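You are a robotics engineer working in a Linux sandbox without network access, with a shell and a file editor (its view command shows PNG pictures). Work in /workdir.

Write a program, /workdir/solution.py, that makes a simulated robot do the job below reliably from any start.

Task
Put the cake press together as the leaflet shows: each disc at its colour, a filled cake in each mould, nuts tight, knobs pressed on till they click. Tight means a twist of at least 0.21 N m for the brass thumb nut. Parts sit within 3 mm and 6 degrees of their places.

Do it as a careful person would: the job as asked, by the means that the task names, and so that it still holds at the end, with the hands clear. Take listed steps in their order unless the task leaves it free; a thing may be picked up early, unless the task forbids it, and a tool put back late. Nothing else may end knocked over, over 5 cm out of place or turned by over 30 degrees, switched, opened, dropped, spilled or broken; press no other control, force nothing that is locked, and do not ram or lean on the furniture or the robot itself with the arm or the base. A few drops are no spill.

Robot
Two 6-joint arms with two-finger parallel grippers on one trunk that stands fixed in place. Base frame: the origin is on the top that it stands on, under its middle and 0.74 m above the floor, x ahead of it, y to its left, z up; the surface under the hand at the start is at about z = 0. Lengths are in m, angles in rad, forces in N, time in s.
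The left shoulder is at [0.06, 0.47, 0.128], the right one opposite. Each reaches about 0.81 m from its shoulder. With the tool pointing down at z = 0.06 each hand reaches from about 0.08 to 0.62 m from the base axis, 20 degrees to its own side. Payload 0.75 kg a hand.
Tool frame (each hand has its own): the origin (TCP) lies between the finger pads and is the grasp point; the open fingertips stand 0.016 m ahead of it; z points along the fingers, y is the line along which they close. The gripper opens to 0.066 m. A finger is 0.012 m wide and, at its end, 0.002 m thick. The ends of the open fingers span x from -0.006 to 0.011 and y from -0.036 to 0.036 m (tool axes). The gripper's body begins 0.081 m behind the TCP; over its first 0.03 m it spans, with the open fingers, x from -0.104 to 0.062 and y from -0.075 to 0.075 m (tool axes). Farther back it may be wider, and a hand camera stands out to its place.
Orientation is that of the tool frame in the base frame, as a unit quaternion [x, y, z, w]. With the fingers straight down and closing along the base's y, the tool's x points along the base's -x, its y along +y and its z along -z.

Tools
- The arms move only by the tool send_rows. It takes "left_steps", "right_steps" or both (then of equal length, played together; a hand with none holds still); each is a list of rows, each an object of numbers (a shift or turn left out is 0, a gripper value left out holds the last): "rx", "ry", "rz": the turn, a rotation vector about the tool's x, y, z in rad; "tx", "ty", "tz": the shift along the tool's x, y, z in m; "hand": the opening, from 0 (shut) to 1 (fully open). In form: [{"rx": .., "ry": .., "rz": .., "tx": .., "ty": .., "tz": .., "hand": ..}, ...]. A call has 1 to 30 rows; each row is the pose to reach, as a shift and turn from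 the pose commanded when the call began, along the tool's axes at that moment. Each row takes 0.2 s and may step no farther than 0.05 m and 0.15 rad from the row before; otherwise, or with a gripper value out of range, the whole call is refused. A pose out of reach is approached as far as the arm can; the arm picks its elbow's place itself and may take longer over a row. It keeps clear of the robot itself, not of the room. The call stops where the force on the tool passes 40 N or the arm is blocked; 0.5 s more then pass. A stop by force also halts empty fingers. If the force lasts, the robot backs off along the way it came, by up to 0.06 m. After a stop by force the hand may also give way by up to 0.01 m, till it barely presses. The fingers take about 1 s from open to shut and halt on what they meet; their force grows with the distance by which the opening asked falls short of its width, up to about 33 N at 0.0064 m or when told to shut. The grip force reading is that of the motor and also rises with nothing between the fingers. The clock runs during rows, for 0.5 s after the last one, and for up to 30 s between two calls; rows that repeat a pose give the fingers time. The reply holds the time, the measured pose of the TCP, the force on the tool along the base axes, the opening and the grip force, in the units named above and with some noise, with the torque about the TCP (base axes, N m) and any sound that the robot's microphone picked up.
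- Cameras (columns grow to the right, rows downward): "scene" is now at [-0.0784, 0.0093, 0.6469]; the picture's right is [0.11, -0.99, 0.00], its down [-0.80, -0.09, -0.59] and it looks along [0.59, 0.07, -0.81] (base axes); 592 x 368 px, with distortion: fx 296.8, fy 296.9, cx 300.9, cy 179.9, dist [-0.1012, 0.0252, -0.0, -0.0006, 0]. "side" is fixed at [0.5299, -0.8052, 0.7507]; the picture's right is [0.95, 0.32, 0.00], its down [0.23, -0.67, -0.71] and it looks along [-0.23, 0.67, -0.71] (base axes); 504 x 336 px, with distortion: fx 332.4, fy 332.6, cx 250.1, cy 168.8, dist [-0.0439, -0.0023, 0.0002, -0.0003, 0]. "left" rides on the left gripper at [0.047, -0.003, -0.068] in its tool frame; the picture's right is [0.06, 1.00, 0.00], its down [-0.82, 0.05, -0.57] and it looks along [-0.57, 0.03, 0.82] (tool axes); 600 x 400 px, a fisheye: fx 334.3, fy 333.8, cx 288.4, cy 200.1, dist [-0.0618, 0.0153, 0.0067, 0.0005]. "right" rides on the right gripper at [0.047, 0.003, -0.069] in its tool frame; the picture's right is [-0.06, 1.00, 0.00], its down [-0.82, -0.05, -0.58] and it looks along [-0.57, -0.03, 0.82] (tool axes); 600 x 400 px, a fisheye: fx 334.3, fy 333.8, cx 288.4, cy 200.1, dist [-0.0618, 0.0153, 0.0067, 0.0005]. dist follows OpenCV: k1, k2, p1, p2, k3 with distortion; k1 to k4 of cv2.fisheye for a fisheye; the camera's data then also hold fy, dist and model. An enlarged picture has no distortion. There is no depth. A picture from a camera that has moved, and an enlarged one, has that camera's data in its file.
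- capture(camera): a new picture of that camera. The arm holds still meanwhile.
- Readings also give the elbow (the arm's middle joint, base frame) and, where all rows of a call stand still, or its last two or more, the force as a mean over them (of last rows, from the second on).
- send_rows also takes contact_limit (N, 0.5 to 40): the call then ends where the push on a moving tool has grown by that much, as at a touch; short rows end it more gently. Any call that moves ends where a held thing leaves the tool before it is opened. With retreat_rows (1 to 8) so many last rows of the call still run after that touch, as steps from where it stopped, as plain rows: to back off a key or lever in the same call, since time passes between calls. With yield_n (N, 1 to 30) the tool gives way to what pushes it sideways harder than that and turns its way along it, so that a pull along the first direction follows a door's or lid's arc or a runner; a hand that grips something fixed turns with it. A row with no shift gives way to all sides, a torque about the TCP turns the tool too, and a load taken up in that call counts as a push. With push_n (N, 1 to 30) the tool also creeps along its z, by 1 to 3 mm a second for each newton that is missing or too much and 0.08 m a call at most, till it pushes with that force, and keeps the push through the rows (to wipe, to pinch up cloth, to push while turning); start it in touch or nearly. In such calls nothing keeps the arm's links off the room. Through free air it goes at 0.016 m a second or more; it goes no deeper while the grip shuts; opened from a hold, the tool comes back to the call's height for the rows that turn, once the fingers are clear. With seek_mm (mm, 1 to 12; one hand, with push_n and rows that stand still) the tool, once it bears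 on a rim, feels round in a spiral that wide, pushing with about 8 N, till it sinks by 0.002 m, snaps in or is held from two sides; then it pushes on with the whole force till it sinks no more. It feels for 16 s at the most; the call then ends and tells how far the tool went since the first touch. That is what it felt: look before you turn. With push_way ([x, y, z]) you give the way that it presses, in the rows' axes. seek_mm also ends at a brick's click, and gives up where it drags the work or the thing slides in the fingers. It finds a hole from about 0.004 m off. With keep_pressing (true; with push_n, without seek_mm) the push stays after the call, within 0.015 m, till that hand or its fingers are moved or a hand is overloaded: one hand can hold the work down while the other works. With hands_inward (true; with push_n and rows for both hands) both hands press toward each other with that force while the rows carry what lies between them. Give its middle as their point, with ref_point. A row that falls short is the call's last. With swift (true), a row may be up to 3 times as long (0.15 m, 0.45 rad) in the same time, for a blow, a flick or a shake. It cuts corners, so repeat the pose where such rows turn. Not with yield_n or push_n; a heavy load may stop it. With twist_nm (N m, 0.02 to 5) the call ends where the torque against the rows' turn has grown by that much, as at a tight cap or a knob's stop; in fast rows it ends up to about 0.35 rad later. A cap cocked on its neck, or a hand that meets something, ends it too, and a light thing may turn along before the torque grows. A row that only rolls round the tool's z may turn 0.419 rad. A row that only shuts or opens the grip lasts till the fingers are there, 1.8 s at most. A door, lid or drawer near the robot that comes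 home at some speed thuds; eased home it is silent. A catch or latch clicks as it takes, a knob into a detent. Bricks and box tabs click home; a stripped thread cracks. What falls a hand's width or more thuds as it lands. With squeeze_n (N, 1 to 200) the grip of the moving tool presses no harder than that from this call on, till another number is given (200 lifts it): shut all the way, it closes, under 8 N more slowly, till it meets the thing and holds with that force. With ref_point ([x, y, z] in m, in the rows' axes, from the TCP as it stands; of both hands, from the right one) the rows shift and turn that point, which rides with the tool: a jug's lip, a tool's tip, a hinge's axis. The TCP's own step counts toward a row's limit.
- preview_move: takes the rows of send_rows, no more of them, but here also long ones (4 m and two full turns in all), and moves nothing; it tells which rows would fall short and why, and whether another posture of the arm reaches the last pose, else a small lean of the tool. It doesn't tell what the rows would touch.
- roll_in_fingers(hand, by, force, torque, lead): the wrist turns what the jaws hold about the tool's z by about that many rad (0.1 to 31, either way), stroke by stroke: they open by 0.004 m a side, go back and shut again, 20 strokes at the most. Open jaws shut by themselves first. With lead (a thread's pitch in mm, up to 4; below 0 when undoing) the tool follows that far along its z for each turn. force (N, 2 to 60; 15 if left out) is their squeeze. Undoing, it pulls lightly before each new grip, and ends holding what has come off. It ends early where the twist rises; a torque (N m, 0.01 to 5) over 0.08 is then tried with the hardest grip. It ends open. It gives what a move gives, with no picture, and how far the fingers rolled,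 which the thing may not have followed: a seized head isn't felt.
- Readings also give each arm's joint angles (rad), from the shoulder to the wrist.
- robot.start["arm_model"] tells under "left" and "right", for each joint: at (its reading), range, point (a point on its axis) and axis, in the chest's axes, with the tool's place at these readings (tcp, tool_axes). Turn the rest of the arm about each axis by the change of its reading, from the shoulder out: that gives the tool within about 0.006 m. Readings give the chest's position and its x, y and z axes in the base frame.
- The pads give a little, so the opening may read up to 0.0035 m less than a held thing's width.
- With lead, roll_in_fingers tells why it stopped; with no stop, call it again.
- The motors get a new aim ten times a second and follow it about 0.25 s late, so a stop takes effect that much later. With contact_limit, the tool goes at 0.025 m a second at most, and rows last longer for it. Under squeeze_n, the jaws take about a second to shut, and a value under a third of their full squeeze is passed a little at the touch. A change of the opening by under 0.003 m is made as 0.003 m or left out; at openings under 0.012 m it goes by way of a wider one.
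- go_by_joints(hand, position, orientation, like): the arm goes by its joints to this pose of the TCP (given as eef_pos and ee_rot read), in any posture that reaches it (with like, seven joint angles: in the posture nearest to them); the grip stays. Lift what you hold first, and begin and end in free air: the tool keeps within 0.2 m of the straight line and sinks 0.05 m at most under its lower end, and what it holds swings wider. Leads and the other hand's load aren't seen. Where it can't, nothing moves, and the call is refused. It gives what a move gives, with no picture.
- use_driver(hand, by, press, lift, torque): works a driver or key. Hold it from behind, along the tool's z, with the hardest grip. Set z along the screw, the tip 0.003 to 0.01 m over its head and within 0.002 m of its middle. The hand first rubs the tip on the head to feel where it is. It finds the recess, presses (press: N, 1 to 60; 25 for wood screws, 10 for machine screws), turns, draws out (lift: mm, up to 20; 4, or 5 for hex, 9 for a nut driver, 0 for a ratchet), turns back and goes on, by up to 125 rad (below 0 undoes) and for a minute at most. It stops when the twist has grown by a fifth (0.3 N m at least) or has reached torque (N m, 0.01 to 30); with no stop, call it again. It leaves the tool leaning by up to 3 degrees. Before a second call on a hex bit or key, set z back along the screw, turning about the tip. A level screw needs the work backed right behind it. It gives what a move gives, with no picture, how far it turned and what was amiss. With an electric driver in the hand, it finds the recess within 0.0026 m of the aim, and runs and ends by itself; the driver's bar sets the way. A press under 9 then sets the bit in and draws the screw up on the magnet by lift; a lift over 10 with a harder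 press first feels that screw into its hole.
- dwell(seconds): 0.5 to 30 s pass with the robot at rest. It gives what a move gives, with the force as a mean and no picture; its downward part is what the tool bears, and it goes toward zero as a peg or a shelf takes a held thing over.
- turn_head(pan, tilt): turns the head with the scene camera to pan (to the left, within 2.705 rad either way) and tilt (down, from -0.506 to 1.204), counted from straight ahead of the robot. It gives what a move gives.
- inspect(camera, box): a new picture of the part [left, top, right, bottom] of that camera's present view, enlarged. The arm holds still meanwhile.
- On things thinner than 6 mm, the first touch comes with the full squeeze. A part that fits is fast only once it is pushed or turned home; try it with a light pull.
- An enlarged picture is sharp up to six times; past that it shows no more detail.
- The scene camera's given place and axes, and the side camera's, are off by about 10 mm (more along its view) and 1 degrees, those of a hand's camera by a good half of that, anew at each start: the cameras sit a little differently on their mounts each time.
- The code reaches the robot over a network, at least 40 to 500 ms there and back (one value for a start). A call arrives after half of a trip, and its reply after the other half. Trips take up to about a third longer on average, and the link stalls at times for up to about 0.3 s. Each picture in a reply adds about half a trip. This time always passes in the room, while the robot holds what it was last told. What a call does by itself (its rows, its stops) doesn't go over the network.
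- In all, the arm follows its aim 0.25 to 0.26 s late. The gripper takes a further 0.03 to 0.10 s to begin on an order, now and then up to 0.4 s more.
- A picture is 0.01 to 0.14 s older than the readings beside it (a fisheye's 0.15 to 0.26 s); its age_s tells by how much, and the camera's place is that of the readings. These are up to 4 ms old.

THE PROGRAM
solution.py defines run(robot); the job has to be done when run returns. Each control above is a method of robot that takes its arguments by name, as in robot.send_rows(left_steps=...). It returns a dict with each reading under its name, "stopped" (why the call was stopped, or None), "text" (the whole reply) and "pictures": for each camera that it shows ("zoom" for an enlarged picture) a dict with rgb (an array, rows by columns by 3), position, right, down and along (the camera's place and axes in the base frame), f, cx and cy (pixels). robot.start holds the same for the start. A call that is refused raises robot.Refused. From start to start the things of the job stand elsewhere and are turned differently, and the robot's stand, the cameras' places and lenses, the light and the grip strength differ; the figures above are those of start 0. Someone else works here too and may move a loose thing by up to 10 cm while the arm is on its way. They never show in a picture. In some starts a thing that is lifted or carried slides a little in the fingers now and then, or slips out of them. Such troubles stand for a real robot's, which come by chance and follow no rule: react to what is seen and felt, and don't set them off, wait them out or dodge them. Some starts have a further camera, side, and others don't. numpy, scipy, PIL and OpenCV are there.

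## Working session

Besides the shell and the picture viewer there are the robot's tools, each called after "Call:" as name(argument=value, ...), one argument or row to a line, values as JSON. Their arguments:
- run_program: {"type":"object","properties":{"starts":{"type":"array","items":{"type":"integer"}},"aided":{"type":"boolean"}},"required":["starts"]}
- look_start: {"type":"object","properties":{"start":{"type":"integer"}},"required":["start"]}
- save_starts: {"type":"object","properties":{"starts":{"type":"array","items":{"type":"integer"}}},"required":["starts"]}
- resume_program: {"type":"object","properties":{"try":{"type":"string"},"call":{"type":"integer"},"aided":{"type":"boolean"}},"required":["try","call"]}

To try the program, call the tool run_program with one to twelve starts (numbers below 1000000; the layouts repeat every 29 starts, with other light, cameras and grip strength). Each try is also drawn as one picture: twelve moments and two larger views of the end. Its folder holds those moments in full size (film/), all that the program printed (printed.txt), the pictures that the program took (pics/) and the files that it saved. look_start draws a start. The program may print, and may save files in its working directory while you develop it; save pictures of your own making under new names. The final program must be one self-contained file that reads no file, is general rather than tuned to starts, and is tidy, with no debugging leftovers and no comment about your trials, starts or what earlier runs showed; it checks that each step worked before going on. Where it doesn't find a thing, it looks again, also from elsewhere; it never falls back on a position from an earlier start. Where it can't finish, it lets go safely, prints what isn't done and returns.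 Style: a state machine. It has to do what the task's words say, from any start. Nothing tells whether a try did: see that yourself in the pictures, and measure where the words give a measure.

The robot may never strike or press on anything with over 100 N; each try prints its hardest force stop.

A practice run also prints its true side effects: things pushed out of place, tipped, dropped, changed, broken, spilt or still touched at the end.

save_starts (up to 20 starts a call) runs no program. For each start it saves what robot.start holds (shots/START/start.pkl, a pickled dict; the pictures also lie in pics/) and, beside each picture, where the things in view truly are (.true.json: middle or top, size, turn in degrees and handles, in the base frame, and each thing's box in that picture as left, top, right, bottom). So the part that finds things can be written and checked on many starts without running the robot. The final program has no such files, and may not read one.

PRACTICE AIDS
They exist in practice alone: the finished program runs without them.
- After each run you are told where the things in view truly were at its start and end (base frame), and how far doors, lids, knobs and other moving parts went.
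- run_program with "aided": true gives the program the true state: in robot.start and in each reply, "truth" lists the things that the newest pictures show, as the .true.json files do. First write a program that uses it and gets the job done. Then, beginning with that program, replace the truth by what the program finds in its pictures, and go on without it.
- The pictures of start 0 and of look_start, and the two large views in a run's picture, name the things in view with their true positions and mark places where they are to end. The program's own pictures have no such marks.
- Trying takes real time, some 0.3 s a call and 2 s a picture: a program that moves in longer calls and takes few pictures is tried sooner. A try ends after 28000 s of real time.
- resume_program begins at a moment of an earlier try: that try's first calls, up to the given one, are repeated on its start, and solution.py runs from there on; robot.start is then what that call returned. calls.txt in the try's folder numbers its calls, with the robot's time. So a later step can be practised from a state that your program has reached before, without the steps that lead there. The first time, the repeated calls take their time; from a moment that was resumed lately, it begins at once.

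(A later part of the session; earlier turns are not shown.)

```bash
cd /workdir; sed -n 420,600p src/70_machine.py; cat src/40_arm.py
```

```text
        return State.VIEW_CAKE

    def view_cake(self):
        """Brings the hand that can look into the mould most steeply over it."""
        mould = self.receiver()
        stance = easiest_pick(self.arms, mould, self.bench.all_but(mould, self.transfer.part))
        if stance is None:
            raise Setback("no hand gets over the mould")
        self.stance = stance
        self.use(stance.arm)
        self.arm.open(stance.opening)
        self.travel(self.arm, shifted(stance.gate, 0.025 * UP))
        return State.VERIFY_CAKE

    def verify_cake(self):
        cake, mould, view = self.transfer.part, self.receiver(), self.arm.look()
        before = mould.frame
        self.find_receiver(view)
        self.stance = replace(self.stance, way=mould.frame @ inverse(before) @ self.stance.way)
        seen = cake_in(mould, view)
        cake.frame = seen.frame
        error = length(seen.place - self.transfer.goal[:3, 3])
        if seen.match > 0.6 and error < CAKE.leeway:
            return State.ACCEPT
        self.nudges += 1
        if self.nudges <= NUDGES:
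            return State.LEVEL_CAKE if seen.match <= 0.6 and self.nudges % 2 else State.CENTRE_CAKE
        if seen.match > 0.5 and error < 0.003:
            return State.ACCEPT
        self.nudges = 0
        raise Setback("the cake does not lie right in its mould")

    def level_cake(self):
        """A cake that hangs askew in its mould looks off centre: the fingertips press that side down."""
        arm, cake, seat = self.arm, self.transfer.part, self.transfer.goal[:3, 3]
        top = self.fingertips_at(seat + 0.012 * unit(cake.place - seat) + (CAKE.height + 0.002) * UP)
        arm.open(0)
        for height in (0.035, 0, 0.035):
            arm.move_straight(shifted(top, height * UP))
        return State.VIEW_CAKE

    def centre_cake(self):
        """Takes the mould, which has some play on its disc, and pushes the cake to the middle with it."""
        arm, stance, mould, seat = self.arm, self.stance, self.receiver(), self.transfer.goal[:3, 3]
        way = unit(seat - self.transfer.part.place)
        arm.settle(stance.tool, 0.8 * MM)
        arm.shut(200)
        arm.move_straight(shifted(stance.tool, 0.003 * UP))
        arm.push(arm.tool, (0.5 + self.nudges) * way)
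        shift = (seat + 0.0006 * way - mould.place) * (1, 1, 0)
        mould.frame = shifted(mould.frame, shift)
        arm.settle(shifted(stance.tool, shift), 0.8 * MM, 3)
        arm.open(stance.opening)
        arm.move_straight(stance.gate)
        return State.VIEW_CAKE

    def screw(self):
        """Runs the nut down stroke by stroke till it meets the bar."""
        arm = self.arm
        for _ in range(16):
            near = self.regrip_nut() < PITCH + 0.0006
            arm.shut(200 if near else 12)
            angle = min(arm.limits[1, 5] - 0.03 - arm.joints[5], 4.4 if near else 6)
            reply = arm.roll(angle, 0.15 if near else 0.4, 0.8 * PITCH * angle / (2 * np.pi), twist_nm=0.07)
            if near and reply["stopped"]:
                return State.TIGHTEN
        raise Setback("the nut does not run down")

    def tighten(self):
        """Twists on in small steps till the wrist reads enough torque, or the fingers slip round."""
        arm = self.arm
        self.regrip_nut(PAD[0])
        arm.shut(200)
        joints, torques, reached = arm.joints, [0.0, 0.0], 0.0
        while reached < AIMED_TORQUE and len(torques) < 50:
            joints[5] += 0.018
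            torques.append(arm.send([arm.aim(joints, 0)] * 2)[arm.hand + "_moment"][2] - WRIST_FRICTION)
            reached = max(reached, np.mean(torques[-3:]))
        if reached < TIGHT + 0.02:
            raise Setback("the nut is not tight yet")
        self.tight = True
        return State.RELEASE

    def press(self):
        """Bears down on the knob with the fingertips, harder and harder, till it is heard to snap on."""
        arm, knob = self.arm, self.transfer.part
        top = self.fingertips_at(knob.place + KNOB.height * UP)
        arm.open(0.013)
        arm.settle(shifted(top, 0.008 * UP), 0.6 * MM)
        arm.move_straight(shifted(top, 0.001 * UP))
        start = aim = arm.tool
        for force in range(5, 34, 2):
            if self.fastened or arm.tool[2, 3] < start[2, 3] - 0.007:
                break
            arm.push(aim, -force * UP)
            aim = shifted(aim, difference(start, arm.tool)[:3] * (1, 1, 0))
        arm.move_straight(shifted(top, 0.015 * UP))
        if not self.fastened:
            raise Setback("the knob did not click")
        return State.RELEASE

    def centre(self):
        """Lifts a plunger a little, by its rod or its knob, and lets it down upright in the middle."""
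        arm, part, tool = self.arm, self.transfer.part, self.stance.tool
        self.nudges += 1
        arm.settle(shifted(tool, (*self.bench.strays(part, self.job[1]).mean(0), 0)), 0.6 * MM)
        arm.shut(200)
        arm.settle(shifted(tool, 0.003 * UP), 0.5 * MM)
        return State.RELEASE

    def accept(self):
        self.withdraw_brace()
        self.bench.loose.remove(self.transfer.part)
        self.bench.seated[self.job] = self.transfer.part
        self.failures, self.nudges, self.tight = Counter(), 0, False
        for arm in self.arms:
            arm.clicked = False
        return State.CHOOSE

    def inspect(self):
        """A last look at the whole press, with the hands clear."""
        self.use(None)
        plan = self.bench.overview()
        for (kind, index), part in self.bench.seated.items():
            if kind in (BAR, NUT, KNOB) and not self.bench.confirms(plan, part):
                print(f"Not confirmed by the last look: {kind.name} {index + 1}")
        return State.DONE

    def recover(self):
        """Tries again with a part that is still held, puts it back, or clears the hands for a new look."""
        arm, count = self.arm, self.setbacks[self.job]
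        if arm is None:
            return State.SURVEY
        arm.relax()
        if arm.held and arm.grips(arm.held.kind.width) and not self.fastened:
            self.withdraw_brace()
            if count % 2 == 0 or count >= PATIENCE:
                self.transfer = replace(self.transfer, goal=self.transfer.part.frame, final=False, brace=None)
            return State.BRACE_ROD if self.transfer.brace else State.CARRY
        if arm.held and self.fastened:
            self.hand_over()
        arm.held = None
        if self.stance:
            arm.open(self.stance.opening)
        self.withdraw_brace()
        return State.ACCEPT if self.job and self.fastened else State.SURVEY

    def give_up(self):
        """Sets down what is held, clears the hands and tells what is not done."""
        for arm in self.arms:
            with suppress(Setback, self.robot.Refused):
                if arm.held:
                    arm.sink_till_touch()
                    arm.open(self.stance.opening)
                    arm.held = None
        for clear in (self.withdraw_brace, partial(self.use, None)):
            with suppress(Setback, self.robot.Refused):
                clear()
        print("Not done:", ", ".join(f"{kind.name} {index + 1}" for kind, index in JOBS
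                                     if (kind, index) not in self.bench.seated))
        return State.DONE


def run(robot):
    assembly = Assembly(robot)
    while assembly.state is not State.DONE:
        assembly.step()
# ---------------------------------------------------------------------------
# The arms
# ---------------------------------------------------------------------------

UPPER_ARM = np.array([0.05955, 0.0, 0.3])
FOREARM = 0.3
HAND = 0.1997
REACH = 0.598
JOINT_LOW = np.array([-3.0, -1.75, 0.4, -3.0, 0.25, -2.98])
JOINT_HIGH = np.array([3.0, 1.19, 3.05, 3.0, 2.1, 2.98])
SIDEWAYS = np.array([0.0, 1.0, 0.0])
JOINT_AXES = np.array([UP, SIDEWAYS, SIDEWAYS, UP, SIDEWAYS, UP])
LINKS = np.array([0 * UP, UPPER_ARM, FOREARM * UP, 0 * UP, 0 * UP, HAND * UP])
STIFFNESS = np.array([43.0, 265.0, 227.0, 78.0, 37.0, 10.4])       # N m for each rad off the aim
SOFTNESS = np.array([8.0, 2.8, 1.4, 8.0, 7.0, 20.0]) * 1e-3        # rad of sag for each N m of weight
PLAY = np.array([2.2, 11.0, 7.0, 2.2, 3.0, 4.5]) * 1e-3            # rad lost to friction
PLAY_UNDER_LOAD = np.array([0.0, 1.2, 0.0, 0.0, 0.0, 0.0]) * 1e-3  # more rad for each N m
DROOP = np.array([0.0, 2.0, 0.0, 0.0, 0.0, 0.0]) * 1e-3             # rad beyond the softness
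FULL_OPENING = 0.066
LEAST_TURN = np.array([0.5, 0.8, 0.8, 1.2, 1.2, 2.0]) * 1e-3        # rad worth a push
ROW_KEYS = ("tx", "ty", "tz", "rx", "ry", "rz")


def turns_about(axis, angles):
    """The rotation matrices about one axis for an array of angles."""
    cross = np.cross(np.eye(3), axis)
    angles = np.asarray(angles)[..., None, None]
    return np.eye(3) + np.sin(angles) * cross + (1 - np.cos(angles)) * (cross @ cross)


def joint_frames(joints):
    """The frames of the six joints and of the tool, from the shoulder, for one posture or many."""
    joints = np.asarray(joints)
    frames = np.tile(np.eye(4), (*joints.shape[:-1], 7, 1, 1))
    turn = np.eye(3)
    for index, (axis, link) in enumerate(zip(JOINT_AXES, LINKS)):
        turn = turn @ turns_about(axis, joints[..., index])
        frames[..., index, :3, :3] = frames[..., index + 1, :3, :3] = turn
        frames[..., index + 1, :3, 3] = frames[..., index, :3, 3] + turn @ link
    return frames


def joints_at(tool):
    """The joint angles, elbow up, for one or many poses of the tool from the shoulder."""
    x, y, z = np.moveaxis(tool[..., :3, 3] - HAND * tool[..., :3, 2], -1, 0)
    upper, crook = length(UPPER_ARM), np.arctan2(UPPER_ARM[0], UPPER_ARM[2])
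    bend = np.arccos(np.clip((x * x + y * y + z * z - upper ** 2 - FOREARM ** 2) / (2 * upper * FOREARM), -1, 1))
    raised = np.arctan2(FOREARM * np.sin(bend), upper + FOREARM * np.cos(bend))
    waist, shoulder, elbow = np.arctan2(y, x), np.arctan2(np.hypot(x, y), z) - raised - crook, bend + crook
    rest = turns_about(SIDEWAYS, -shoulder - elbow) @ turns_about(UP, -waist) @ tool[..., :3, :3]
    return np.stack([waist, shoulder, elbow, np.arctan2(rest[..., 1, 2], rest[..., 0, 2]),
                     np.arccos(np.clip(rest[..., 2, 2], -1, 1)), np.arctan2(rest[..., 2, 1], -rest[..., 2, 0])], -1)


def levers(frames, point):
    """How each joint's turn moves a point that rides on it."""
    axes = np.einsum("nij,nj->ni", frames[:6, :3, :3], JOINT_AXES)
    return np.cross(axes, point - frames[:6, :3, 3])


def gravity_torques(joints, load):
    """What the links' weight and a load at the tool (kg) ask of each joint."""
    frames = joint_frames(joints)
    places = frames[:, :3, 3]
    masses = ((0.8, 0.7 * places[2], 2),
              (0.74, places[2] + 0.63 * (places[4] - places[2]), 3),
              (0.9, apply(frames[6], [-0.012, 0, -0.1]), 6),
              (load, places[6], 6))
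    torques = np.zeros(6)
    for mass, centre, count in masses:
        torques[:count] -= 9.81 * mass * levers(frames, centre)[:count, 2]
    return torques


class Setback(Exception):
    """A step did not have the result it should."""


def finger_edges(opening):
    """The edges of both fingers as the hand's camera sees them, in the tool's frame."""
    shape = Shape(1.0)
    corners = np.array([(18.5, 24.8, -36), (8.3, 1.9, 15.6), (8.3, 0, 15.8), (-1.7, 0, 15.8), (-20.6, 5.3, -37)])
    for side in (-1, 1):
        finger = (corners + (0, opening / MM / 2, 0)) * (1, side, 1)
        for start, end in zip(finger, finger[1:]):
            shape.line(start, end)
    return shape


class Geometry:
    """Where an arm's tool and camera truly are for given readings, learnt from pictures.

    The errors are those of the camera's mount, the joints' zeros, their give under load
    and the shoulder's pose, six numbers each.
    """

    SPREAD = np.repeat([0.008, 0.012, 0.04, 0.04, 0.001, 0.003, 0.002, 0.003], 3)
    NOISE = np.repeat([0.0005, 0.002], 3)

    def __init__(self, shoulder, mount):
        self.shoulder, self.given_mount = shoulder, mount
        self.errors, self.expected = np.zeros(24), np.zeros(24)
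        self.certainty = np.diag(1 / self.SPREAD)
        self.sightings = []

    @property
    def mount(self):
        return self.given_mount @ nudged(np.eye(4), self.errors[:6])

    @property
    def base(self):
        return nudged(self.shoulder, self.errors[18:])

    @property
    def zeros(self):
        return self.errors[6:12]

    def slack(self, joints, load):
        return self.zeros + self.errors[12:18] * gravity_torques(joints, load)

    def tool_at(self, joints, load):
        return self.base @ joint_frames(joints + self.slack(joints, load))[6]

    def readings_for(self, joints, load):
        return joints - self.slack(joints, load)

    def learn_mount(self, pictures):
        """Finds the camera's mount from pictures of the fingers, each with their opening."""
        def placing(twist):
            return inverse(self.given_mount @ nudged(np.eye(4), twist))

        shapes = [(view, finger_edges(opening)) for view, opening in pictures]
        outlines = [Outline(view, shape.points, shape.tangents, placing) for view, shape in shapes]
        shifts = span(0.016, 0.001)
        trials = twists(x=shifts, y=shifts, z=span(0.03, 0.003))
        score = sum(outline.thinned(80).likeness(trials, 3) for outline in outlines)
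        twist, covariance = fit(outlines, trials[score.argmax()], self.SPREAD[:6], (8, 6, 5, 4, 3, 2, 2, 2))
        if np.mean([outline.matched(twist).mean() for outline in outlines]) < 0.5:
            raise Setback("the fingers were not found in the hand's picture")
        self.errors[:6] = self.expected[:6] = twist
        self.certainty[:6, :6] = whitening(covariance + np.diag((self.NOISE / 10) ** 2))

    def learn(self, joints, camera, covariance):
        """Takes in one more measured pose of the camera."""
        self.sightings.append((joints, camera, whitening(covariance + np.diag(self.NOISE ** 2))))

        def misfit(errors):
            self.errors = errors
            gaps = [weight @ difference(inverse(seen) @ self.tool_at(read, 0) @ self.mount, np.eye(4))
                    for read, seen, weight in self.sightings]
            return np.concatenate(gaps + [self.certainty @ (errors - self.expected)])

        self.errors = least_squares(misfit, self.errors, x_scale=self.SPREAD, max_nfev=6).x


def whitening(covariance):
    return np.linalg.inv(np.linalg.cholesky(covariance))


class Arm:
    """One arm. Its aims allow for sag and friction; its poses and joints are the true ones."""

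    def __init__(self, robot, hand):
        self.robot, self.hand = robot, hand
        self.side = np.sign(SHOULDERS[hand][1])
        self.shoulder = upright(*np.array(SHOULDERS[hand]) * MM, 0.128)
        self.held = None      # a part, with its pose in the tool's frame
        self.command = None   # the pose last commanded, from the shoulder
        self.clicked = False  # whether it has heard something snap home
        self.read(robot.start)
        given = View(robot.start["pictures"][hand]).given
        self.geometry = Geometry(self.shoulder, inverse(self.shoulder @ self.read_pose) @ given)

    def read(self, reply):
        matrix = Rotation.from_quat(reply[self.hand + "_ee_rot"]).as_matrix()
        self.read_pose = inverse(self.shoulder) @ pose(matrix, reply[self.hand + "_eef_pos"])
        coarse = np.delete(reply[self.hand + "_joint angles"], 2) * np.where(JOINT_AXES @ UP, -self.side, 1)
        frames = joint_frames(coarse)
        rest = self.read_pose[:3, 3] - frames[6, :3, 3]
        self.readings = coarse + np.linalg.lstsq(levers(frames, frames[6, :3, 3]).T, rest, rcond=0.02)[0]
        self.opening = reply[self.hand + "_gripper_width"]
        self.squeeze = reply[self.hand + "_gripper_force"]
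        self.clicked |= any(sound in str(reply.get("heard")) for sound in ("snap", "click"))
        return reply

    @property
    def load(self):
        return self.held.kind.mass if self.held else 0.0

    @property
    def joints(self):
        return self.readings + self.geometry.slack(self.readings, self.load)

    @property
    def base(self):
        return self.geometry.base

    @property
    def limits(self):
        return np.array([JOINT_LOW, JOINT_HIGH]) + self.geometry.zeros

    @property
    def tool(self):
        return self.base @ joint_frames(self.joints)[6]

    def joints_for(self, tool):
        return joints_at(inverse(self.base) @ tool)

    def aim(self, joints, sense):
        """The command that brings the joints there as they turn in the given senses."""
        readings = self.geometry.readings_for(joints, self.load)
        torques = gravity_torques(readings, self.load)
        play = PLAY + PLAY_UNDER_LOAD * np.abs(torques)
        return joint_frames(readings - DROOP - SOFTNESS * torques + sense * play)[6]

    def relax(self):
        """Commands the arm to stay where it is without pressing on anything."""
        aim = self.aim(self.joints, 0)
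        goal = self.shoulder @ aim
        self.read(self.robot.go_by_joints(hand=self.hand, position=goal[:3, 3].tolist(),
                                          orientation=Rotation.from_matrix(goal[:3, :3]).as_quat().tolist()))
        self.command = aim

    def send(self, aims, opening=None, **options):
        """Sends one row for each aim; an aim of None holds the command."""
        if self.command is None:
            self.relax()
        rows = []
        for aim in aims:
            step = np.eye(4) if aim is None else inverse(self.command) @ aim
            rows.append(dict(zip(ROW_KEYS, difference(step, np.eye(4)).tolist())))
            if opening is not None:
                rows[-1]["hand"] = float(np.clip(opening / FULL_OPENING, 0, 1))
        reply = self.read(self.robot.send_rows(**{self.hand + "_steps": rows}, **options))
        if reply["stopped"] or "push_n" in options or "out of reach" in reply["text"]:
            self.command = None
        elif aims[-1] is not None:
            self.command = aims[-1]
        return reply

    def follow(self, path):
        """Moves smoothly through joint angles that lie close together."""
        path = np.vstack([self.joints, np.clip(path, *self.limits)])
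        tools = joint_frames(path)[:, 6]
        steps = np.array([difference(after, before) for before, after in zip(tools, tools[1:])])
        turns = np.abs(np.diff(path, axis=0))
        times = np.r_[0, np.cumsum(np.maximum.reduce([length(steps[:, :3]) / 0.022, length(steps[:, 3:]) / 0.075,
                                                      turns.max(1) / 0.075]) + 1e-9)]
        count = int(max(times[-1], 20 * np.sqrt(min(turns.sum(0).max(), 1)))) + 1
        if count > 28:
            half = np.searchsorted(times, times[-1] / 2)
            self.follow(path[1:half + 1])
            self.follow(path[half + 1:])
            return
        share = np.linspace(0, 1, count + 1)
        rows = np.array([np.interp(share ** 2 * (3 - 2 * share) * times[-1], times, angles) for angles in path.T]).T
        senses = np.sign(np.diff(rows, axis=0)) * (turns.sum(0) > LEAST_TURN)
        aims = [self.aim(joints, sense) for joints, sense in zip(rows[1:], senses)]
        reply = self.send(aims + [aims[-1], self.aim(rows[-1], 0)], swift=True)
        if reply["stopped"]:
            raise Setback(f"the {self.hand} arm was stopped: {reply['stopped']}")

    def move_straight(self, goal):
        start = self.tool
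        way = difference(goal, start)
        way[3:] *= np.abs(way[3:]) > 0.004
        count = int(max(length(way[:3]) / 0.01, length(way[3:]) / 0.03)) + 1
        self.follow([self.joints_for(nudged(start, way * (step + 1) / count)) for step in range(count)])

    def settle(self, goal, tolerance, tries=5):
        """Moves to the goal again and again till the tool is that close beside it."""
        for _ in range(tries):
            error = difference(goal, self.tool)
            if length(error[:2]) < tolerance and abs(error[2]) < tolerance + MM and length(error[3:]) < 0.012:
                return
            self.move_straight(goal)
        error = difference(goal, self.tool)
        if length(error[:2]) > tolerance + 0.003 or abs(error[2]) > 0.008:
            raise Setback(f"the {self.hand} hand does not get where it should")

    def push(self, tool, force):
        """Pushes from that pose of the tool with about that force."""
        joints = self.joints_for(tool)
        frames = joint_frames(joints)
        torques = levers(frames, frames[6, :3, 3]) @ force
        sense = np.clip(torques / min(1, 0.3 * length(force)), -1, 1)
        return self.send([self.aim(joints + torques / STIFFNESS, sense)] * 3, swift=True)

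    def sink_till_touch(self, depth=0.3):
        """Lets the tool sink under a light push till it rests on something, or by the depth."""
        start, sunk = self.tool, 0.0
        while sunk < depth:
            self.push(shifted(start, -sunk * UP), -3 * UP)
            before, sunk = sunk, start[2, 3] - self.tool[2, 3]
            if sunk < before + MM:
                return

    def roll(self, angle, step, sink=0.0, **options):
        """Turns the last joint by the angle, a step in each row, while the tool sinks."""
        joints, count = self.joints, int(abs(angle) / step) + 1
        turns = self.joints_for(shifted(self.tool, -sink * UP)) - joints
        turns[5] = angle
        sense = np.sign(turns) * (np.abs(turns) > LEAST_TURN)
        return self.send([self.aim(joints + turns * (row + 1) / count, sense) for row in range(count)],
                         swift=True, **options)

    def open(self, opening):
        self.send([None] * 2, opening, squeeze_n=200)

    def shut(self, force):
        self.send([None] * 4, 0.0, squeeze_n=force)

    def grips(self, width):
        return 0.75 * width - 0.002 < self.opening < width + 0.002 and self.squeeze > 0.6

    def capture(self):
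        return View(self.robot.capture(camera=self.hand)["pictures"][self.hand])

    def look(self):
        """A picture from the hand, with its true pose and the fingers masked."""
        view = self.capture()
        view.camera = self.tool @ self.geometry.mount
        points = finger_edges(self.opening).points
        mask = np.zeros(view.blocked.shape, np.uint8)
        for side in (-1, 1):
            finger = points[side * points[:, 1] > 0]
            root = [(x, side * (self.opening / 2 + y), -0.055) for x in (-0.029, 0.027) for y in (0.005, 0.03)]
            pixels = view.project(apply(self.tool, np.vstack([finger, root])))
            cv2.fillConvexPoly(mask, cv2.convexHull(np.int32(pixels)), 1)
        view.blocked = cv2.dilate(mask, np.ones((11, 11))) > 0
        return view
```

```bash
cd /workdir; cat src/35_measure.py; cat src/25_parts.py | sed -n 1,182p
```

```text
SURE = 0.7   # a match that leaves no doubt about what is seen
COCKED = 7 * DEG


def visible_edges(thing, view, others):
    """The thing's edges, in the room's frame, that the view shows past the other things."""
    eye = view.camera[:3, 3]
    points, tangents = thing.shape.outline(apply(inverse(thing.frame), eye))
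    points, tangents = apply(thing.frame, points), tangents @ thing.frame[:3, :3].T
    seen = view.shows(view.project(points))
    for other in others:
        if other is not thing and seen.any():
            back = inverse(other.frame)
            seen[seen] = ~other.shape.hides(apply(back, eye), apply(back, points[seen]), 1.5 * MM)
    return np.hstack([points, tangents])[seen]


def span(limit, step):
    return np.arange(-round(limit / step), round(limit / step) + 1) * step


def twists(**spans):
    """All twists that combine the given values of x, y, z, rx, ry and rz."""
    values = [spans.get(name, (0,)) for name in ("x", "y", "z", "rx", "ry", "rz")]
    return np.array(list(itertools.product(*values)), float)


def register(things, view, pivot, spread, others=(), trials=None, blur=2.0, tries=1):
    """The motion that brings the things to where the view shows them.

    They may shift along and turn about the pivot's axes, each by about its spread. The fit
    begins with the trial twists that look most like the picture. Returns the motion, the
    share of the outline that the picture bears out, and the twist's covariance.
    """
    others = [other for other in others if other not in things]
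    spread = np.maximum(spread, 1e-7)
    before, back = inverse(view.camera) @ pivot, inverse(pivot)

    def motion(twist):
        return pivot @ nudged(np.eye(4), twist) @ back

    def outline_at(twist):
        moved = [thing.moved(motion(twist)) for thing in things]
        edges = np.vstack([visible_edges(thing, view, moved + others) for thing in moved])
        undo = back @ inverse(motion(twist))
        return Outline(view, apply(undo, edges[:, :3]), edges[:, 3:] @ undo[:3, :3].T,
                       lambda unknowns: before @ nudged(np.eye(4), unknowns))

    starts = [np.zeros(6)]
    if trials is not None:
        outline = outline_at(starts[0]).thinned(200)
        if len(outline.points):
            starts = outline.promising(trials, blur, tries)
    best = np.eye(4), 0.0, np.diag(spread ** 2)
    roughness = things[0].shape.roughness
    for twist in starts:
        for reaches in ((2.5 * blur, 2 * blur, 1.5 * blur, 3), (3, 2, 2, 1.5)):
            outline = outline_at(twist)
            twist, covariance = fit([outline], twist, spread, np.maximum(reaches, 1.5 * roughness ** 2))
        if len(outline.points) >= 12:
            match = outline.matched(twist, 1.2 * roughness).sum() / (len(outline.points) + 6)
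            if match > best[1]:
                best = motion(twist), match, covariance
    return best


def measure(thing, view, spread, others=(), axes=None, **search):
    """The thing where the view shows it; it turns about its own origin."""
    motion, match, _ = register([thing], view, pose(axes, thing.place), spread, others, **search)
    return replace(thing.moved(motion), match=match)


def best_rest(part, view, others):
    """The part in that of its resting poses near its place which the view bears out best."""
    x, y, _ = apply(part.frame, part.kind.middle)
    floor = max((z for z in (TRAY_FLOOR, BAR.height, DISC.seat) for other in others
                 if other.distance([x, y, z - MM]) < 0), default=0)
    shifts, sights = span(0.012, 0.002), []
    for frame in part.kind.resting_poses((x, y, floor), 20):
        guess = replace(part, frame=frame)
        trials = twists(x=shifts, y=shifts, rz=span(7 * DEG * guess.on_side, 7 * DEG))
        motion, match, _ = register([guess], view, upright(x, y), (0.01, 0.01, 0, 0, 0, 0.3 * guess.on_side),
                                    others, trials, blur=2.5, tries=1 if guess.on_side else 3)
        sights.append(replace(guess.moved(motion), match=match))
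    return max(sights, key=lambda seen: seen.match)


def part_in_fingers(part, view, tool):
    """The held part where the view shows it: as it was grasped, unless it has clearly slid or turned."""
    kind, axes = part.kind, tool[:3, :3]
    if kind is CAKE:
        return measure(part, view, (0.003, 0, 0, 0, 0, 0), axes=axes, trials=twists(x=span(0.004, 0.0005)))
    yaw = 0.02 * (kind is BAR)
    best = measure(part, view, (0.003, 0.001 * (kind is BAR), 0, 0, 0, yaw), axes=axes)
    for trials in (None, twists(x=span(0.005, 0.0005), z=span(0.008, 0.001) + 0.006)):
        slid = measure(part, view, (0.005, 0.0005, 0.005, 0.005, 0.1 * (kind is not NUT), yaw), axes=axes,
                       trials=trials, tries=3)
        if slid.match > best.match + 0.1:
            best = slid
    return best


def nut_on_stud(nut, seat, view):
    """The nut on the stud of that seat, where the view shows it: straight, unless it clearly hangs askew."""
    nut = replace(nut, frame=upright(*seat[:2, 3], nut.place[2]))
    straight = measure(nut, view, (0.001, 0.001, 0.01, 0, 0, 0), trials=twists(z=span(0.005, 0.0005)))
    askew = measure(nut, view, (0.002, 0.002, 0.01, 0.3, 0.3, 0),
                    trials=twists(z=span(0.004, 0.001), rx=span(0.5, 0.05), ry=span(0.5, 0.05)), tries=3)
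    return askew if askew.tilt > COCKED and askew.match > max(straight.match + 0.1, 0.45) else straight


def cake_in(mould, view):
    """The cake that lies in the mould, where the view shows it."""
    cake = Thing(SUNK_CAKE, upright(*mould.place[:2], CAKE.seat), CAKE)
    return measure(cake, view.unshaded(), (0.003, 0.003, 0, 0, 0, 0), [Thing(MOULD_MOUTH, mould.frame)],
                   trials=twists(x=span(0.004, 0.001), y=span(0.004, 0.001)))


def colour_at(view, points):
    """The median colour at points of the room, with the table's wood as the measure."""
    pixels = view.project(np.reshape(points, (1, -1, 3)))
    return np.median(sample(view.rgb, pixels)[0], 0) * view.gain


def hue_gap(colour, other):
    """The angle between two colours, whatever their brightness."""
    return float(np.arccos(np.clip(unit(np.add(colour, 0.02)) @ unit(np.add(other, 0.02)), -1, 1)))


def colour_of(part, view):
    radius, height = (0.018, 0.012) if part.kind is BAR else part.kind.ring
    if part.fallen:
        height = part.kind.middle[2]
    return colour_at(view, apply(part.frame, Shape().circle(0.65 * radius / MM, height / MM).points))


def colour_suits(kind, colour):
    """Whether a part of this kind can have that colour."""
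    bright = colour.max()
    glints = bright > 0.95
    return {DISC: bright > 0.25 and colour.min() < 0.7 * bright and hue_gap(colour, WOOD) > 0.15,
            MOULD: 0.1 < bright < 0.75 and hue_gap(colour, WOOD) < 0.25,
            CAKE: bright > 0.5 and hue_gap(colour, (0.97, 0.88, 0.57)) < 0.08,
            PLUNGER: bright > 0.65 and hue_gap(colour, (1, 0.95, 0.86)) < 0.1,
            BAR: bright > 0.35 and hue_gap(colour, (1, 0.96, 0.9)) < 0.12,
            NUT: bright > 0.25 and hue_gap(colour, (0.8, 0.67, 0.27)) < 0.2 + 0.1 * glints
            and (glints or hue_gap(colour, WOOD) > 0.08),
            KNOB: bright < 0.45 and hue_gap(colour, (1, 0.95, 0.88)) < 0.15}[kind]


def from_above(views):
    """The table as views from one eye show it, redrawn at a millimetre a pixel."""
    eye = views[0].camera[:3, 3]
    low, high = TABLE[0] - 0.03, TABLE[1] + 0.05
    xs, ys = (np.arange(high[axis], low[axis], -MM) for axis in (0, 1))
    grid = np.dstack([*np.meshgrid(xs, ys, indexing="ij"), np.zeros((len(xs), len(ys)))])
    rgb, depth = np.zeros(grid.shape, np.float32), np.zeros(grid.shape[:2])
    for view in views:
        pixels = view.project(grid)
        inside = np.minimum(pixels, view.size - 1 - pixels).min(-1) * view.shows(pixels, 1)
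        better = inside > depth
        rgb[better], depth[better] = sample(view.rgb, pixels)[better], inside[better]
    plan = View({"rgb": rgb, "f": eye[2] / MM, "position": eye,
                 "cx": (high[1] - eye[1]) / MM, "cy": (high[0] - eye[0]) / MM,
                 "right": (0, -1, 0), "down": (-1, 0, 0), "along": (0, 0, -1)}, blur=0.3)
    plan.blocked = cv2.dilate(np.uint8(depth <= 0), np.ones((5, 5))) > 0
    colours = rgb[~plan.blocked][::17]
    warm = colours[colours[:, 0] > 1.2 * colours[:, 2] + 10]
    plan.gain = WOOD / np.median(warm if len(warm) else colours, 0)
    return plan


def ring_centres(plan, radius, height, count):
    """Where the table from above looks most like a circle of that radius and height."""
    eye = plan.camera[:3, 3]
    size = radius / MM * eye[2] / (eye[2] - height)
    x, y = np.meshgrid(*[span(size + 6, 1)] * 2)
    band = np.exp(-0.5 * ((np.hypot(x, y) - size) / 2) ** 2)
    angle = 2 * np.arctan2(y, x)
    score = sum(cv2.filter2D(plan.directions(1.0)[..., index], -1, band * wave(angle))
                for index, wave in enumerate((np.cos, np.sin)))
    rows, columns = np.nonzero((score == cv2.dilate(score, np.ones((7, 7)))) & (score > 0))
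    best = np.argsort(-score[rows, columns])[:count]
    return plan.on_level(np.c_[columns[best], rows[best]], height)


def on_table(places, margin=0.0):
    places = np.asarray(places)[..., :2]
    return ((TABLE[0] + margin < places) & (places < TABLE[1] - margin)).all(-1)


def strange_spots(plan, things, count=8):
    """Where the plan shows something on the table that is neither bare wood nor one of the things."""
    colours = unit(plan.rgb * plan.gain + 0.02)
    rows, columns = np.nonzero((colours @ unit(WOOD + 0.02) < np.cos(0.09)) & ~plan.blocked)
    points = plan.on_level(np.c_[columns, rows], 0)
    strange = on_table(points + (0.02, 0, 0), 0.04)
    for thing in things:
        back = inverse(thing.frame)
        strange[strange] = ~thing.shape.hides(apply(back, plan.camera[:3, 3]), apply(back, points[strange]), 0.004)
    cover = np.zeros(plan.blocked.shape, np.float32)
    cover[rows[strange], columns[strange]] = 1
    cover = cv2.GaussianBlur(cover, (0, 0), 10) - cv2.GaussianBlur(cover, (0, 0), 30)
    rows, columns = np.nonzero((cover == cv2.dilate(cover, np.ones((21, 21)))) & (cover > 0.2))
    best = np.argsort(-cover[rows, columns])[:count]
    return plan.on_level(np.c_[columns[best], rows[best]], 0.018)


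def recognised(part, plan):
    """Whether the part's outline and colour are good enough for its kind. Notes its colour."""
    part.colour = colour_of(part, plan)
    return part.match > 0.45 and colour_suits(part.kind, part.colour)


def find_upright(plan, kind, fixtures):
    """What looks like parts of a kind that stand on the table or the tray."""
    radius, height = kind.ring
    floor = TRAY_FLOOR if kind is CAKE else 0.0
    trials = twists(x=span(0.008, 0.002), y=span(0.008, 0.002))
    if kind is BAR:
        trials = twists(rz=span(np.pi / 2, 0.5 * DEG))
    found = []
    for x, y, _ in ring_centres(plan, radius, floor + height, 200):
        part = Thing(kind.shape, upright(x, y, floor), kind)
        known = any(other.match > SURE and other.distance(part.place + 0.006 * UP) < 0 for other in found)
        if not known and on_table(part.place) and colour_suits(kind, colour_of(part, plan)):
            part = measure(part, plan, (0.01, 0.01, 0, 0, 0, 3 * (kind is BAR)), fixtures, trials=trials, tries=3)
            if recognised(part, plan):
                found.append(part)
    return found


def find_strays(plan, kinds, things):
    """What looks like parts of these kinds, however they lie, where the known things don't explain the plan."""
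    parts = [best_rest(Thing(kind.shape, upright(x, y), kind), plan, things)
             for x, y, _ in strange_spots(plan, things) for kind in kinds]
    return [part for part in parts if recognised(part, plan)]


STATIONS = (82, 0, -82)
POSTS = (138, -138)
MARK_X = -43
SHOULDERS = {"left": (60, 470), "right": (60, -470)}


def plate_shape():
    shape = Shape().box((-55.9, 42.1), (-158.1, 158.1), (0, 15.8)).box((-13, 13), (-180, 180), (0, 9))
    for z in (1.4, 15.1):
        shape.rectangle((-55.3, 41.4), (-157.5, 157.5), z, spacing=3)
    for y in STATIONS:
        shape.rectangle((MARK_X - 8, MARK_X + 8.1), (y - 22, y + 22), 16.4)
        shape.cylinder(4.8, 16, 20, (0, y)).cylinder(3.15, 16, 22.3, (0, y), outlined=False)
        shape.circle(4.8, 20, (0, y)).circle(3.15, 22.3, (0, y))
    for y in POSTS:
        shape.cylinder(9, 16, 102.1, (0, y)).cylinder(3.8, 102.1, 124, (0, y))
        shape.circle(9, 16.3, (0, y)).circle(9, 102.1, (0, y)).circle(3, 125, (0, y))
    return shape


def bar_shape():
    shape = Shape().box((-16, 16), (-155, 155), (0, 12))
    for z in (0, 12):
        shape.rectangle((-16, 16), (-155, 155), z, spacing=3)
    for y in STATIONS + POSTS:
        shape.circle(7.05 if y in STATIONS else 4.7, 12, (0, y))
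    return shape


def cake_shape(radius, widest, squash=1.0):
    slope = np.arange(-90, 91, 10) * DEG
    shape = Shape(roughness=2).cylinder(24, 0, 26, outlined=False)
    return shape.turned(radius - 8 + 8 * np.cos(slope), widest + 13 * np.sin(slope), squash)


def knob_shape():
    shape = Shape(1.5, roughness=1.2).turned((10.3, 15.8, 15.8, 14, 8), (0, 10.8, 20, 25, 27))
    for radius, low, high in ((15.9, 10.8, 20), (14, 20, 25), (10.3, 0, 10.8)):
        shape.cylinder(radius, low, high, outlined=False)
    return shape.circle(3.5, 0).circle(10.3, 0).circle(14, 25)


def tray_shape():
    shape = Shape().box((-128, 128), (-55, 55), (0, 4))
    for side in (-1, 1):
        shape.box(sorted((side * 116, side * 128)), (-55, 55), (0, 12))
        shape.box((-128, 128), sorted((side * 44, side * 55)), (0, 12))
    return shape


def stand_shape():
    """The fixed parts of the robot: the feet of the arms and of the head's mast."""
    shape = Shape().cylinder(50, 0, 42, outlined=False).cylinder(31, 0, 107, outlined=False)
    shape.box((-34, 34), (-34, 34), (0, 62))
    for x, y in SHOULDERS.values():
        inward = -np.sign(y)
        shape.cylinder(101, 0, 10, (x, y), outlined=False).cylinder(72, 0, 85, (x, y), outlined=False)
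        shape.cylinder(60, 0, 165, (x, y), outlined=False).box((x - 200, x), (y - 55, y + 55), (0, 80))
        shape.line((x - 42, y + inward * 101.3, 0), (x + 42, y + inward * 101.3, 0))
        shape.line((x - 42, y + inward * 101.3, 0), (x - 88, y + inward * 55.3, 0))
        shape.line((x + 42, y + inward * 101.3, 0), (x + 101.3, y + inward * 42, 0))
        shape.line((x + 101.5, y - 42, 10), (x + 101.5, y + 42, 10))
    return shape


PLATE = plate_shape()
STAND = stand_shape()
MAST = Shape().box((-18, 18), (-18, 18), (0, 600))
MAST_POSE = pose(rotation([0, -18.8 * DEG, 0]), (-0.003, 0, 0.105))
TRAY = tray_shape()
TRAY_FLOOR = 0.004
LEAFLET = Shape().box((-3, 100), (-215, 215), (0, 300))
LEAFLET_LEAN = 33 * DEG
WALL = Shape().box((750, 900), (-900, 900), (0, 900))
TABLE = np.array([[-0.075, -0.64], [0.74, 0.64]])
WOOD = np.array([0.75, 0.60, 0.40])


@dataclass(frozen=True, eq=False)
class Kind:
    """A kind of part: what it looks like, how it is held and where it goes (m)."""

    name: str
    shape: Shape
    places: tuple   # along the plate, in mm
    ring: tuple     # radius and height of its clearest circle
    width: float    # between the fingers
    hold: float     # height of the fingertips over its underside
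    seat: float     # height of its underside when in place
    entry: float    # height of its underside where it meets what it fits onto
    mass: float
    fall: float = 0.0    # how far over its seat it is when the fingers near what it goes into
    perch: float = 0.0   # how far over its seat it rests till it is screwed or pressed home
    halts: tuple = ()      # heights of its underside at which it may catch on the way down
    leeway: float = 1.0    # how far off centre it may stay, if nothing else keeps it in the middle
    squeeze: float = 200   # the hardest grip that it bears, in N
    rests: tuple = ()      # how it lies after a fall: its tilt in degrees, and how high its origin is then

    @property
    def height(self):
        return self.shape.bounds()[1][2]

    @property
    def middle(self):
        """The middle of its widest piece."""
        return UP * (np.mean(self.shape.cylinders[0][3:5]) if self.shape.cylinders else self.height / 2)

    def resting_poses(self, spot, step):
        """Every way, to a step in degrees, in which it can rest with its middle over a spot."""
        poses = []
        for tilt, height in ((0, 0), *self.rests):
            for yaw in range(0, 360, step) if tilt % 180 else [0]:
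                turn = rotation(yaw * DEG * UP) @ rotation([tilt * DEG, 0, 0])
                poses.append(pose(turn, spot + height * UP - turn @ self.middle * (1, 1, 0)))
        return poses


DISC = Kind("disc", Shape().cylinder(25.6, 1.2, 11.7).cylinder(23.8, 11.7, 14, outlined=False)
            .circle(5.5, 0).circle(25.6, 1.2).circle(25.6, 11.7).circle(23.8, 14),
            STATIONS, (0.0255, 0.012), width=0.0512, hold=0.004, seat=0.016, entry=0.0225, mass=0.03,
            rests=((90, 0.0256), (180, 0.014)))
MOULD = Kind("mould", Shape().cylinder(28.9, 0, 50, bore=26.55)
             .circle(28.9, 0).circle(26.55, 0).circle(28.9, 50).circle(26.55, 50),
             STATIONS, (0.028, 0.05), width=0.0578, hold=0.032, seat=0.016, entry=0.03, mass=0.08,
             halts=(0.023,), rests=((90, 0.029),))
CAKE = Kind("cake", cake_shape(24, 9),
            STATIONS, (0.026, 0.013), width=0.048, hold=0.0125, seat=0.03, entry=0.066, mass=0.04, fall=0.029,
            leeway=0.0018, squeeze=6)
PLUNGER = Kind("plunger", Shape().cylinder(25.6, 0.5, 11.7).cylinder(5.95, 11.7, 101)
               .cylinder(3.85, 101, 110).cylinder(2, 110, 114, outlined=False)
               .circle(25.6, 0.5).circle(25.6, 11.7).circle(5.95, 11.7).circle(5.95, 101),
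               STATIONS, (0.0256, 0.0117), width=0.0119, hold=0.06, seat=0.056, entry=0.066, mass=0.06,
               halts=(0.06,), leeway=0.0013, rests=((102, 0.0273),))
BAR = Kind("bar", bar_shape(),
           (0,), (0.007, 0.012), width=0.032, hold=0.003, seat=0.102, entry=0.17, mass=0.25,
           halts=(0.16, 0.151, 0.144))
NUT = Kind("nut", Shape(1.5).cylinder(14.3, 7.8, 18.1).cylinder(9, 0, 7.8)
           .circle(4.3, 0).circle(9, 0).circle(14.3, 7.8).circle(14.3, 18.1).circle(4.3, 18.1),
           POSTS, (0.0143, 0.018), width=0.029, hold=0.007, seat=0.114, entry=0.125, mass=0.04, perch=0.0075,
           rests=((47, 0.0058), (90, 0.0146), (180, 0.0181)))
KNOB = Kind("knob", knob_shape(),
            STATIONS, (0.0165, 0.018), width=0.032, hold=0.01, seat=0.157, entry=0.17, mass=0.02, perch=0.002,
            leeway=0.0018, rests=((90, 0.016), (180, 0.027)))
KINDS = (DISC, MOULD, CAKE, PLUNGER, BAR, NUT, KNOB)
HELD_CAKE = cake_shape(24, 9, 0.89)
SUNK_CAKE = cake_shape(23.5, 12)   # as it looks at the bottom of a mould
MOULD_MOUTH = Shape().cylinder(60, 49, 50, bore=27, outlined=False)


@dataclass(eq=False)
class Thing:
    """A shape at a pose in the room."""

    shape: Shape
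    frame: np.ndarray
    kind: Kind = None
    colour: np.ndarray = None
    match: float = 0.0   # the share of its outline that a picture bore out

    @property
    def place(self):
        return self.frame[:3, 3]

    @property
    def tilt(self):
        return np.arccos(np.clip(self.frame[2, 2], -1, 1))

    @property
    def fallen(self):
        return self.frame[2, 2] < 0.8

    @property
    def on_side(self):
        return abs(self.frame[2, 2]) < 0.8

    def moved(self, motion):
        return replace(self, frame=motion @ self.frame)

    def distance(self, points):
        return self.shape.distance(apply(inverse(self.frame), points))
```

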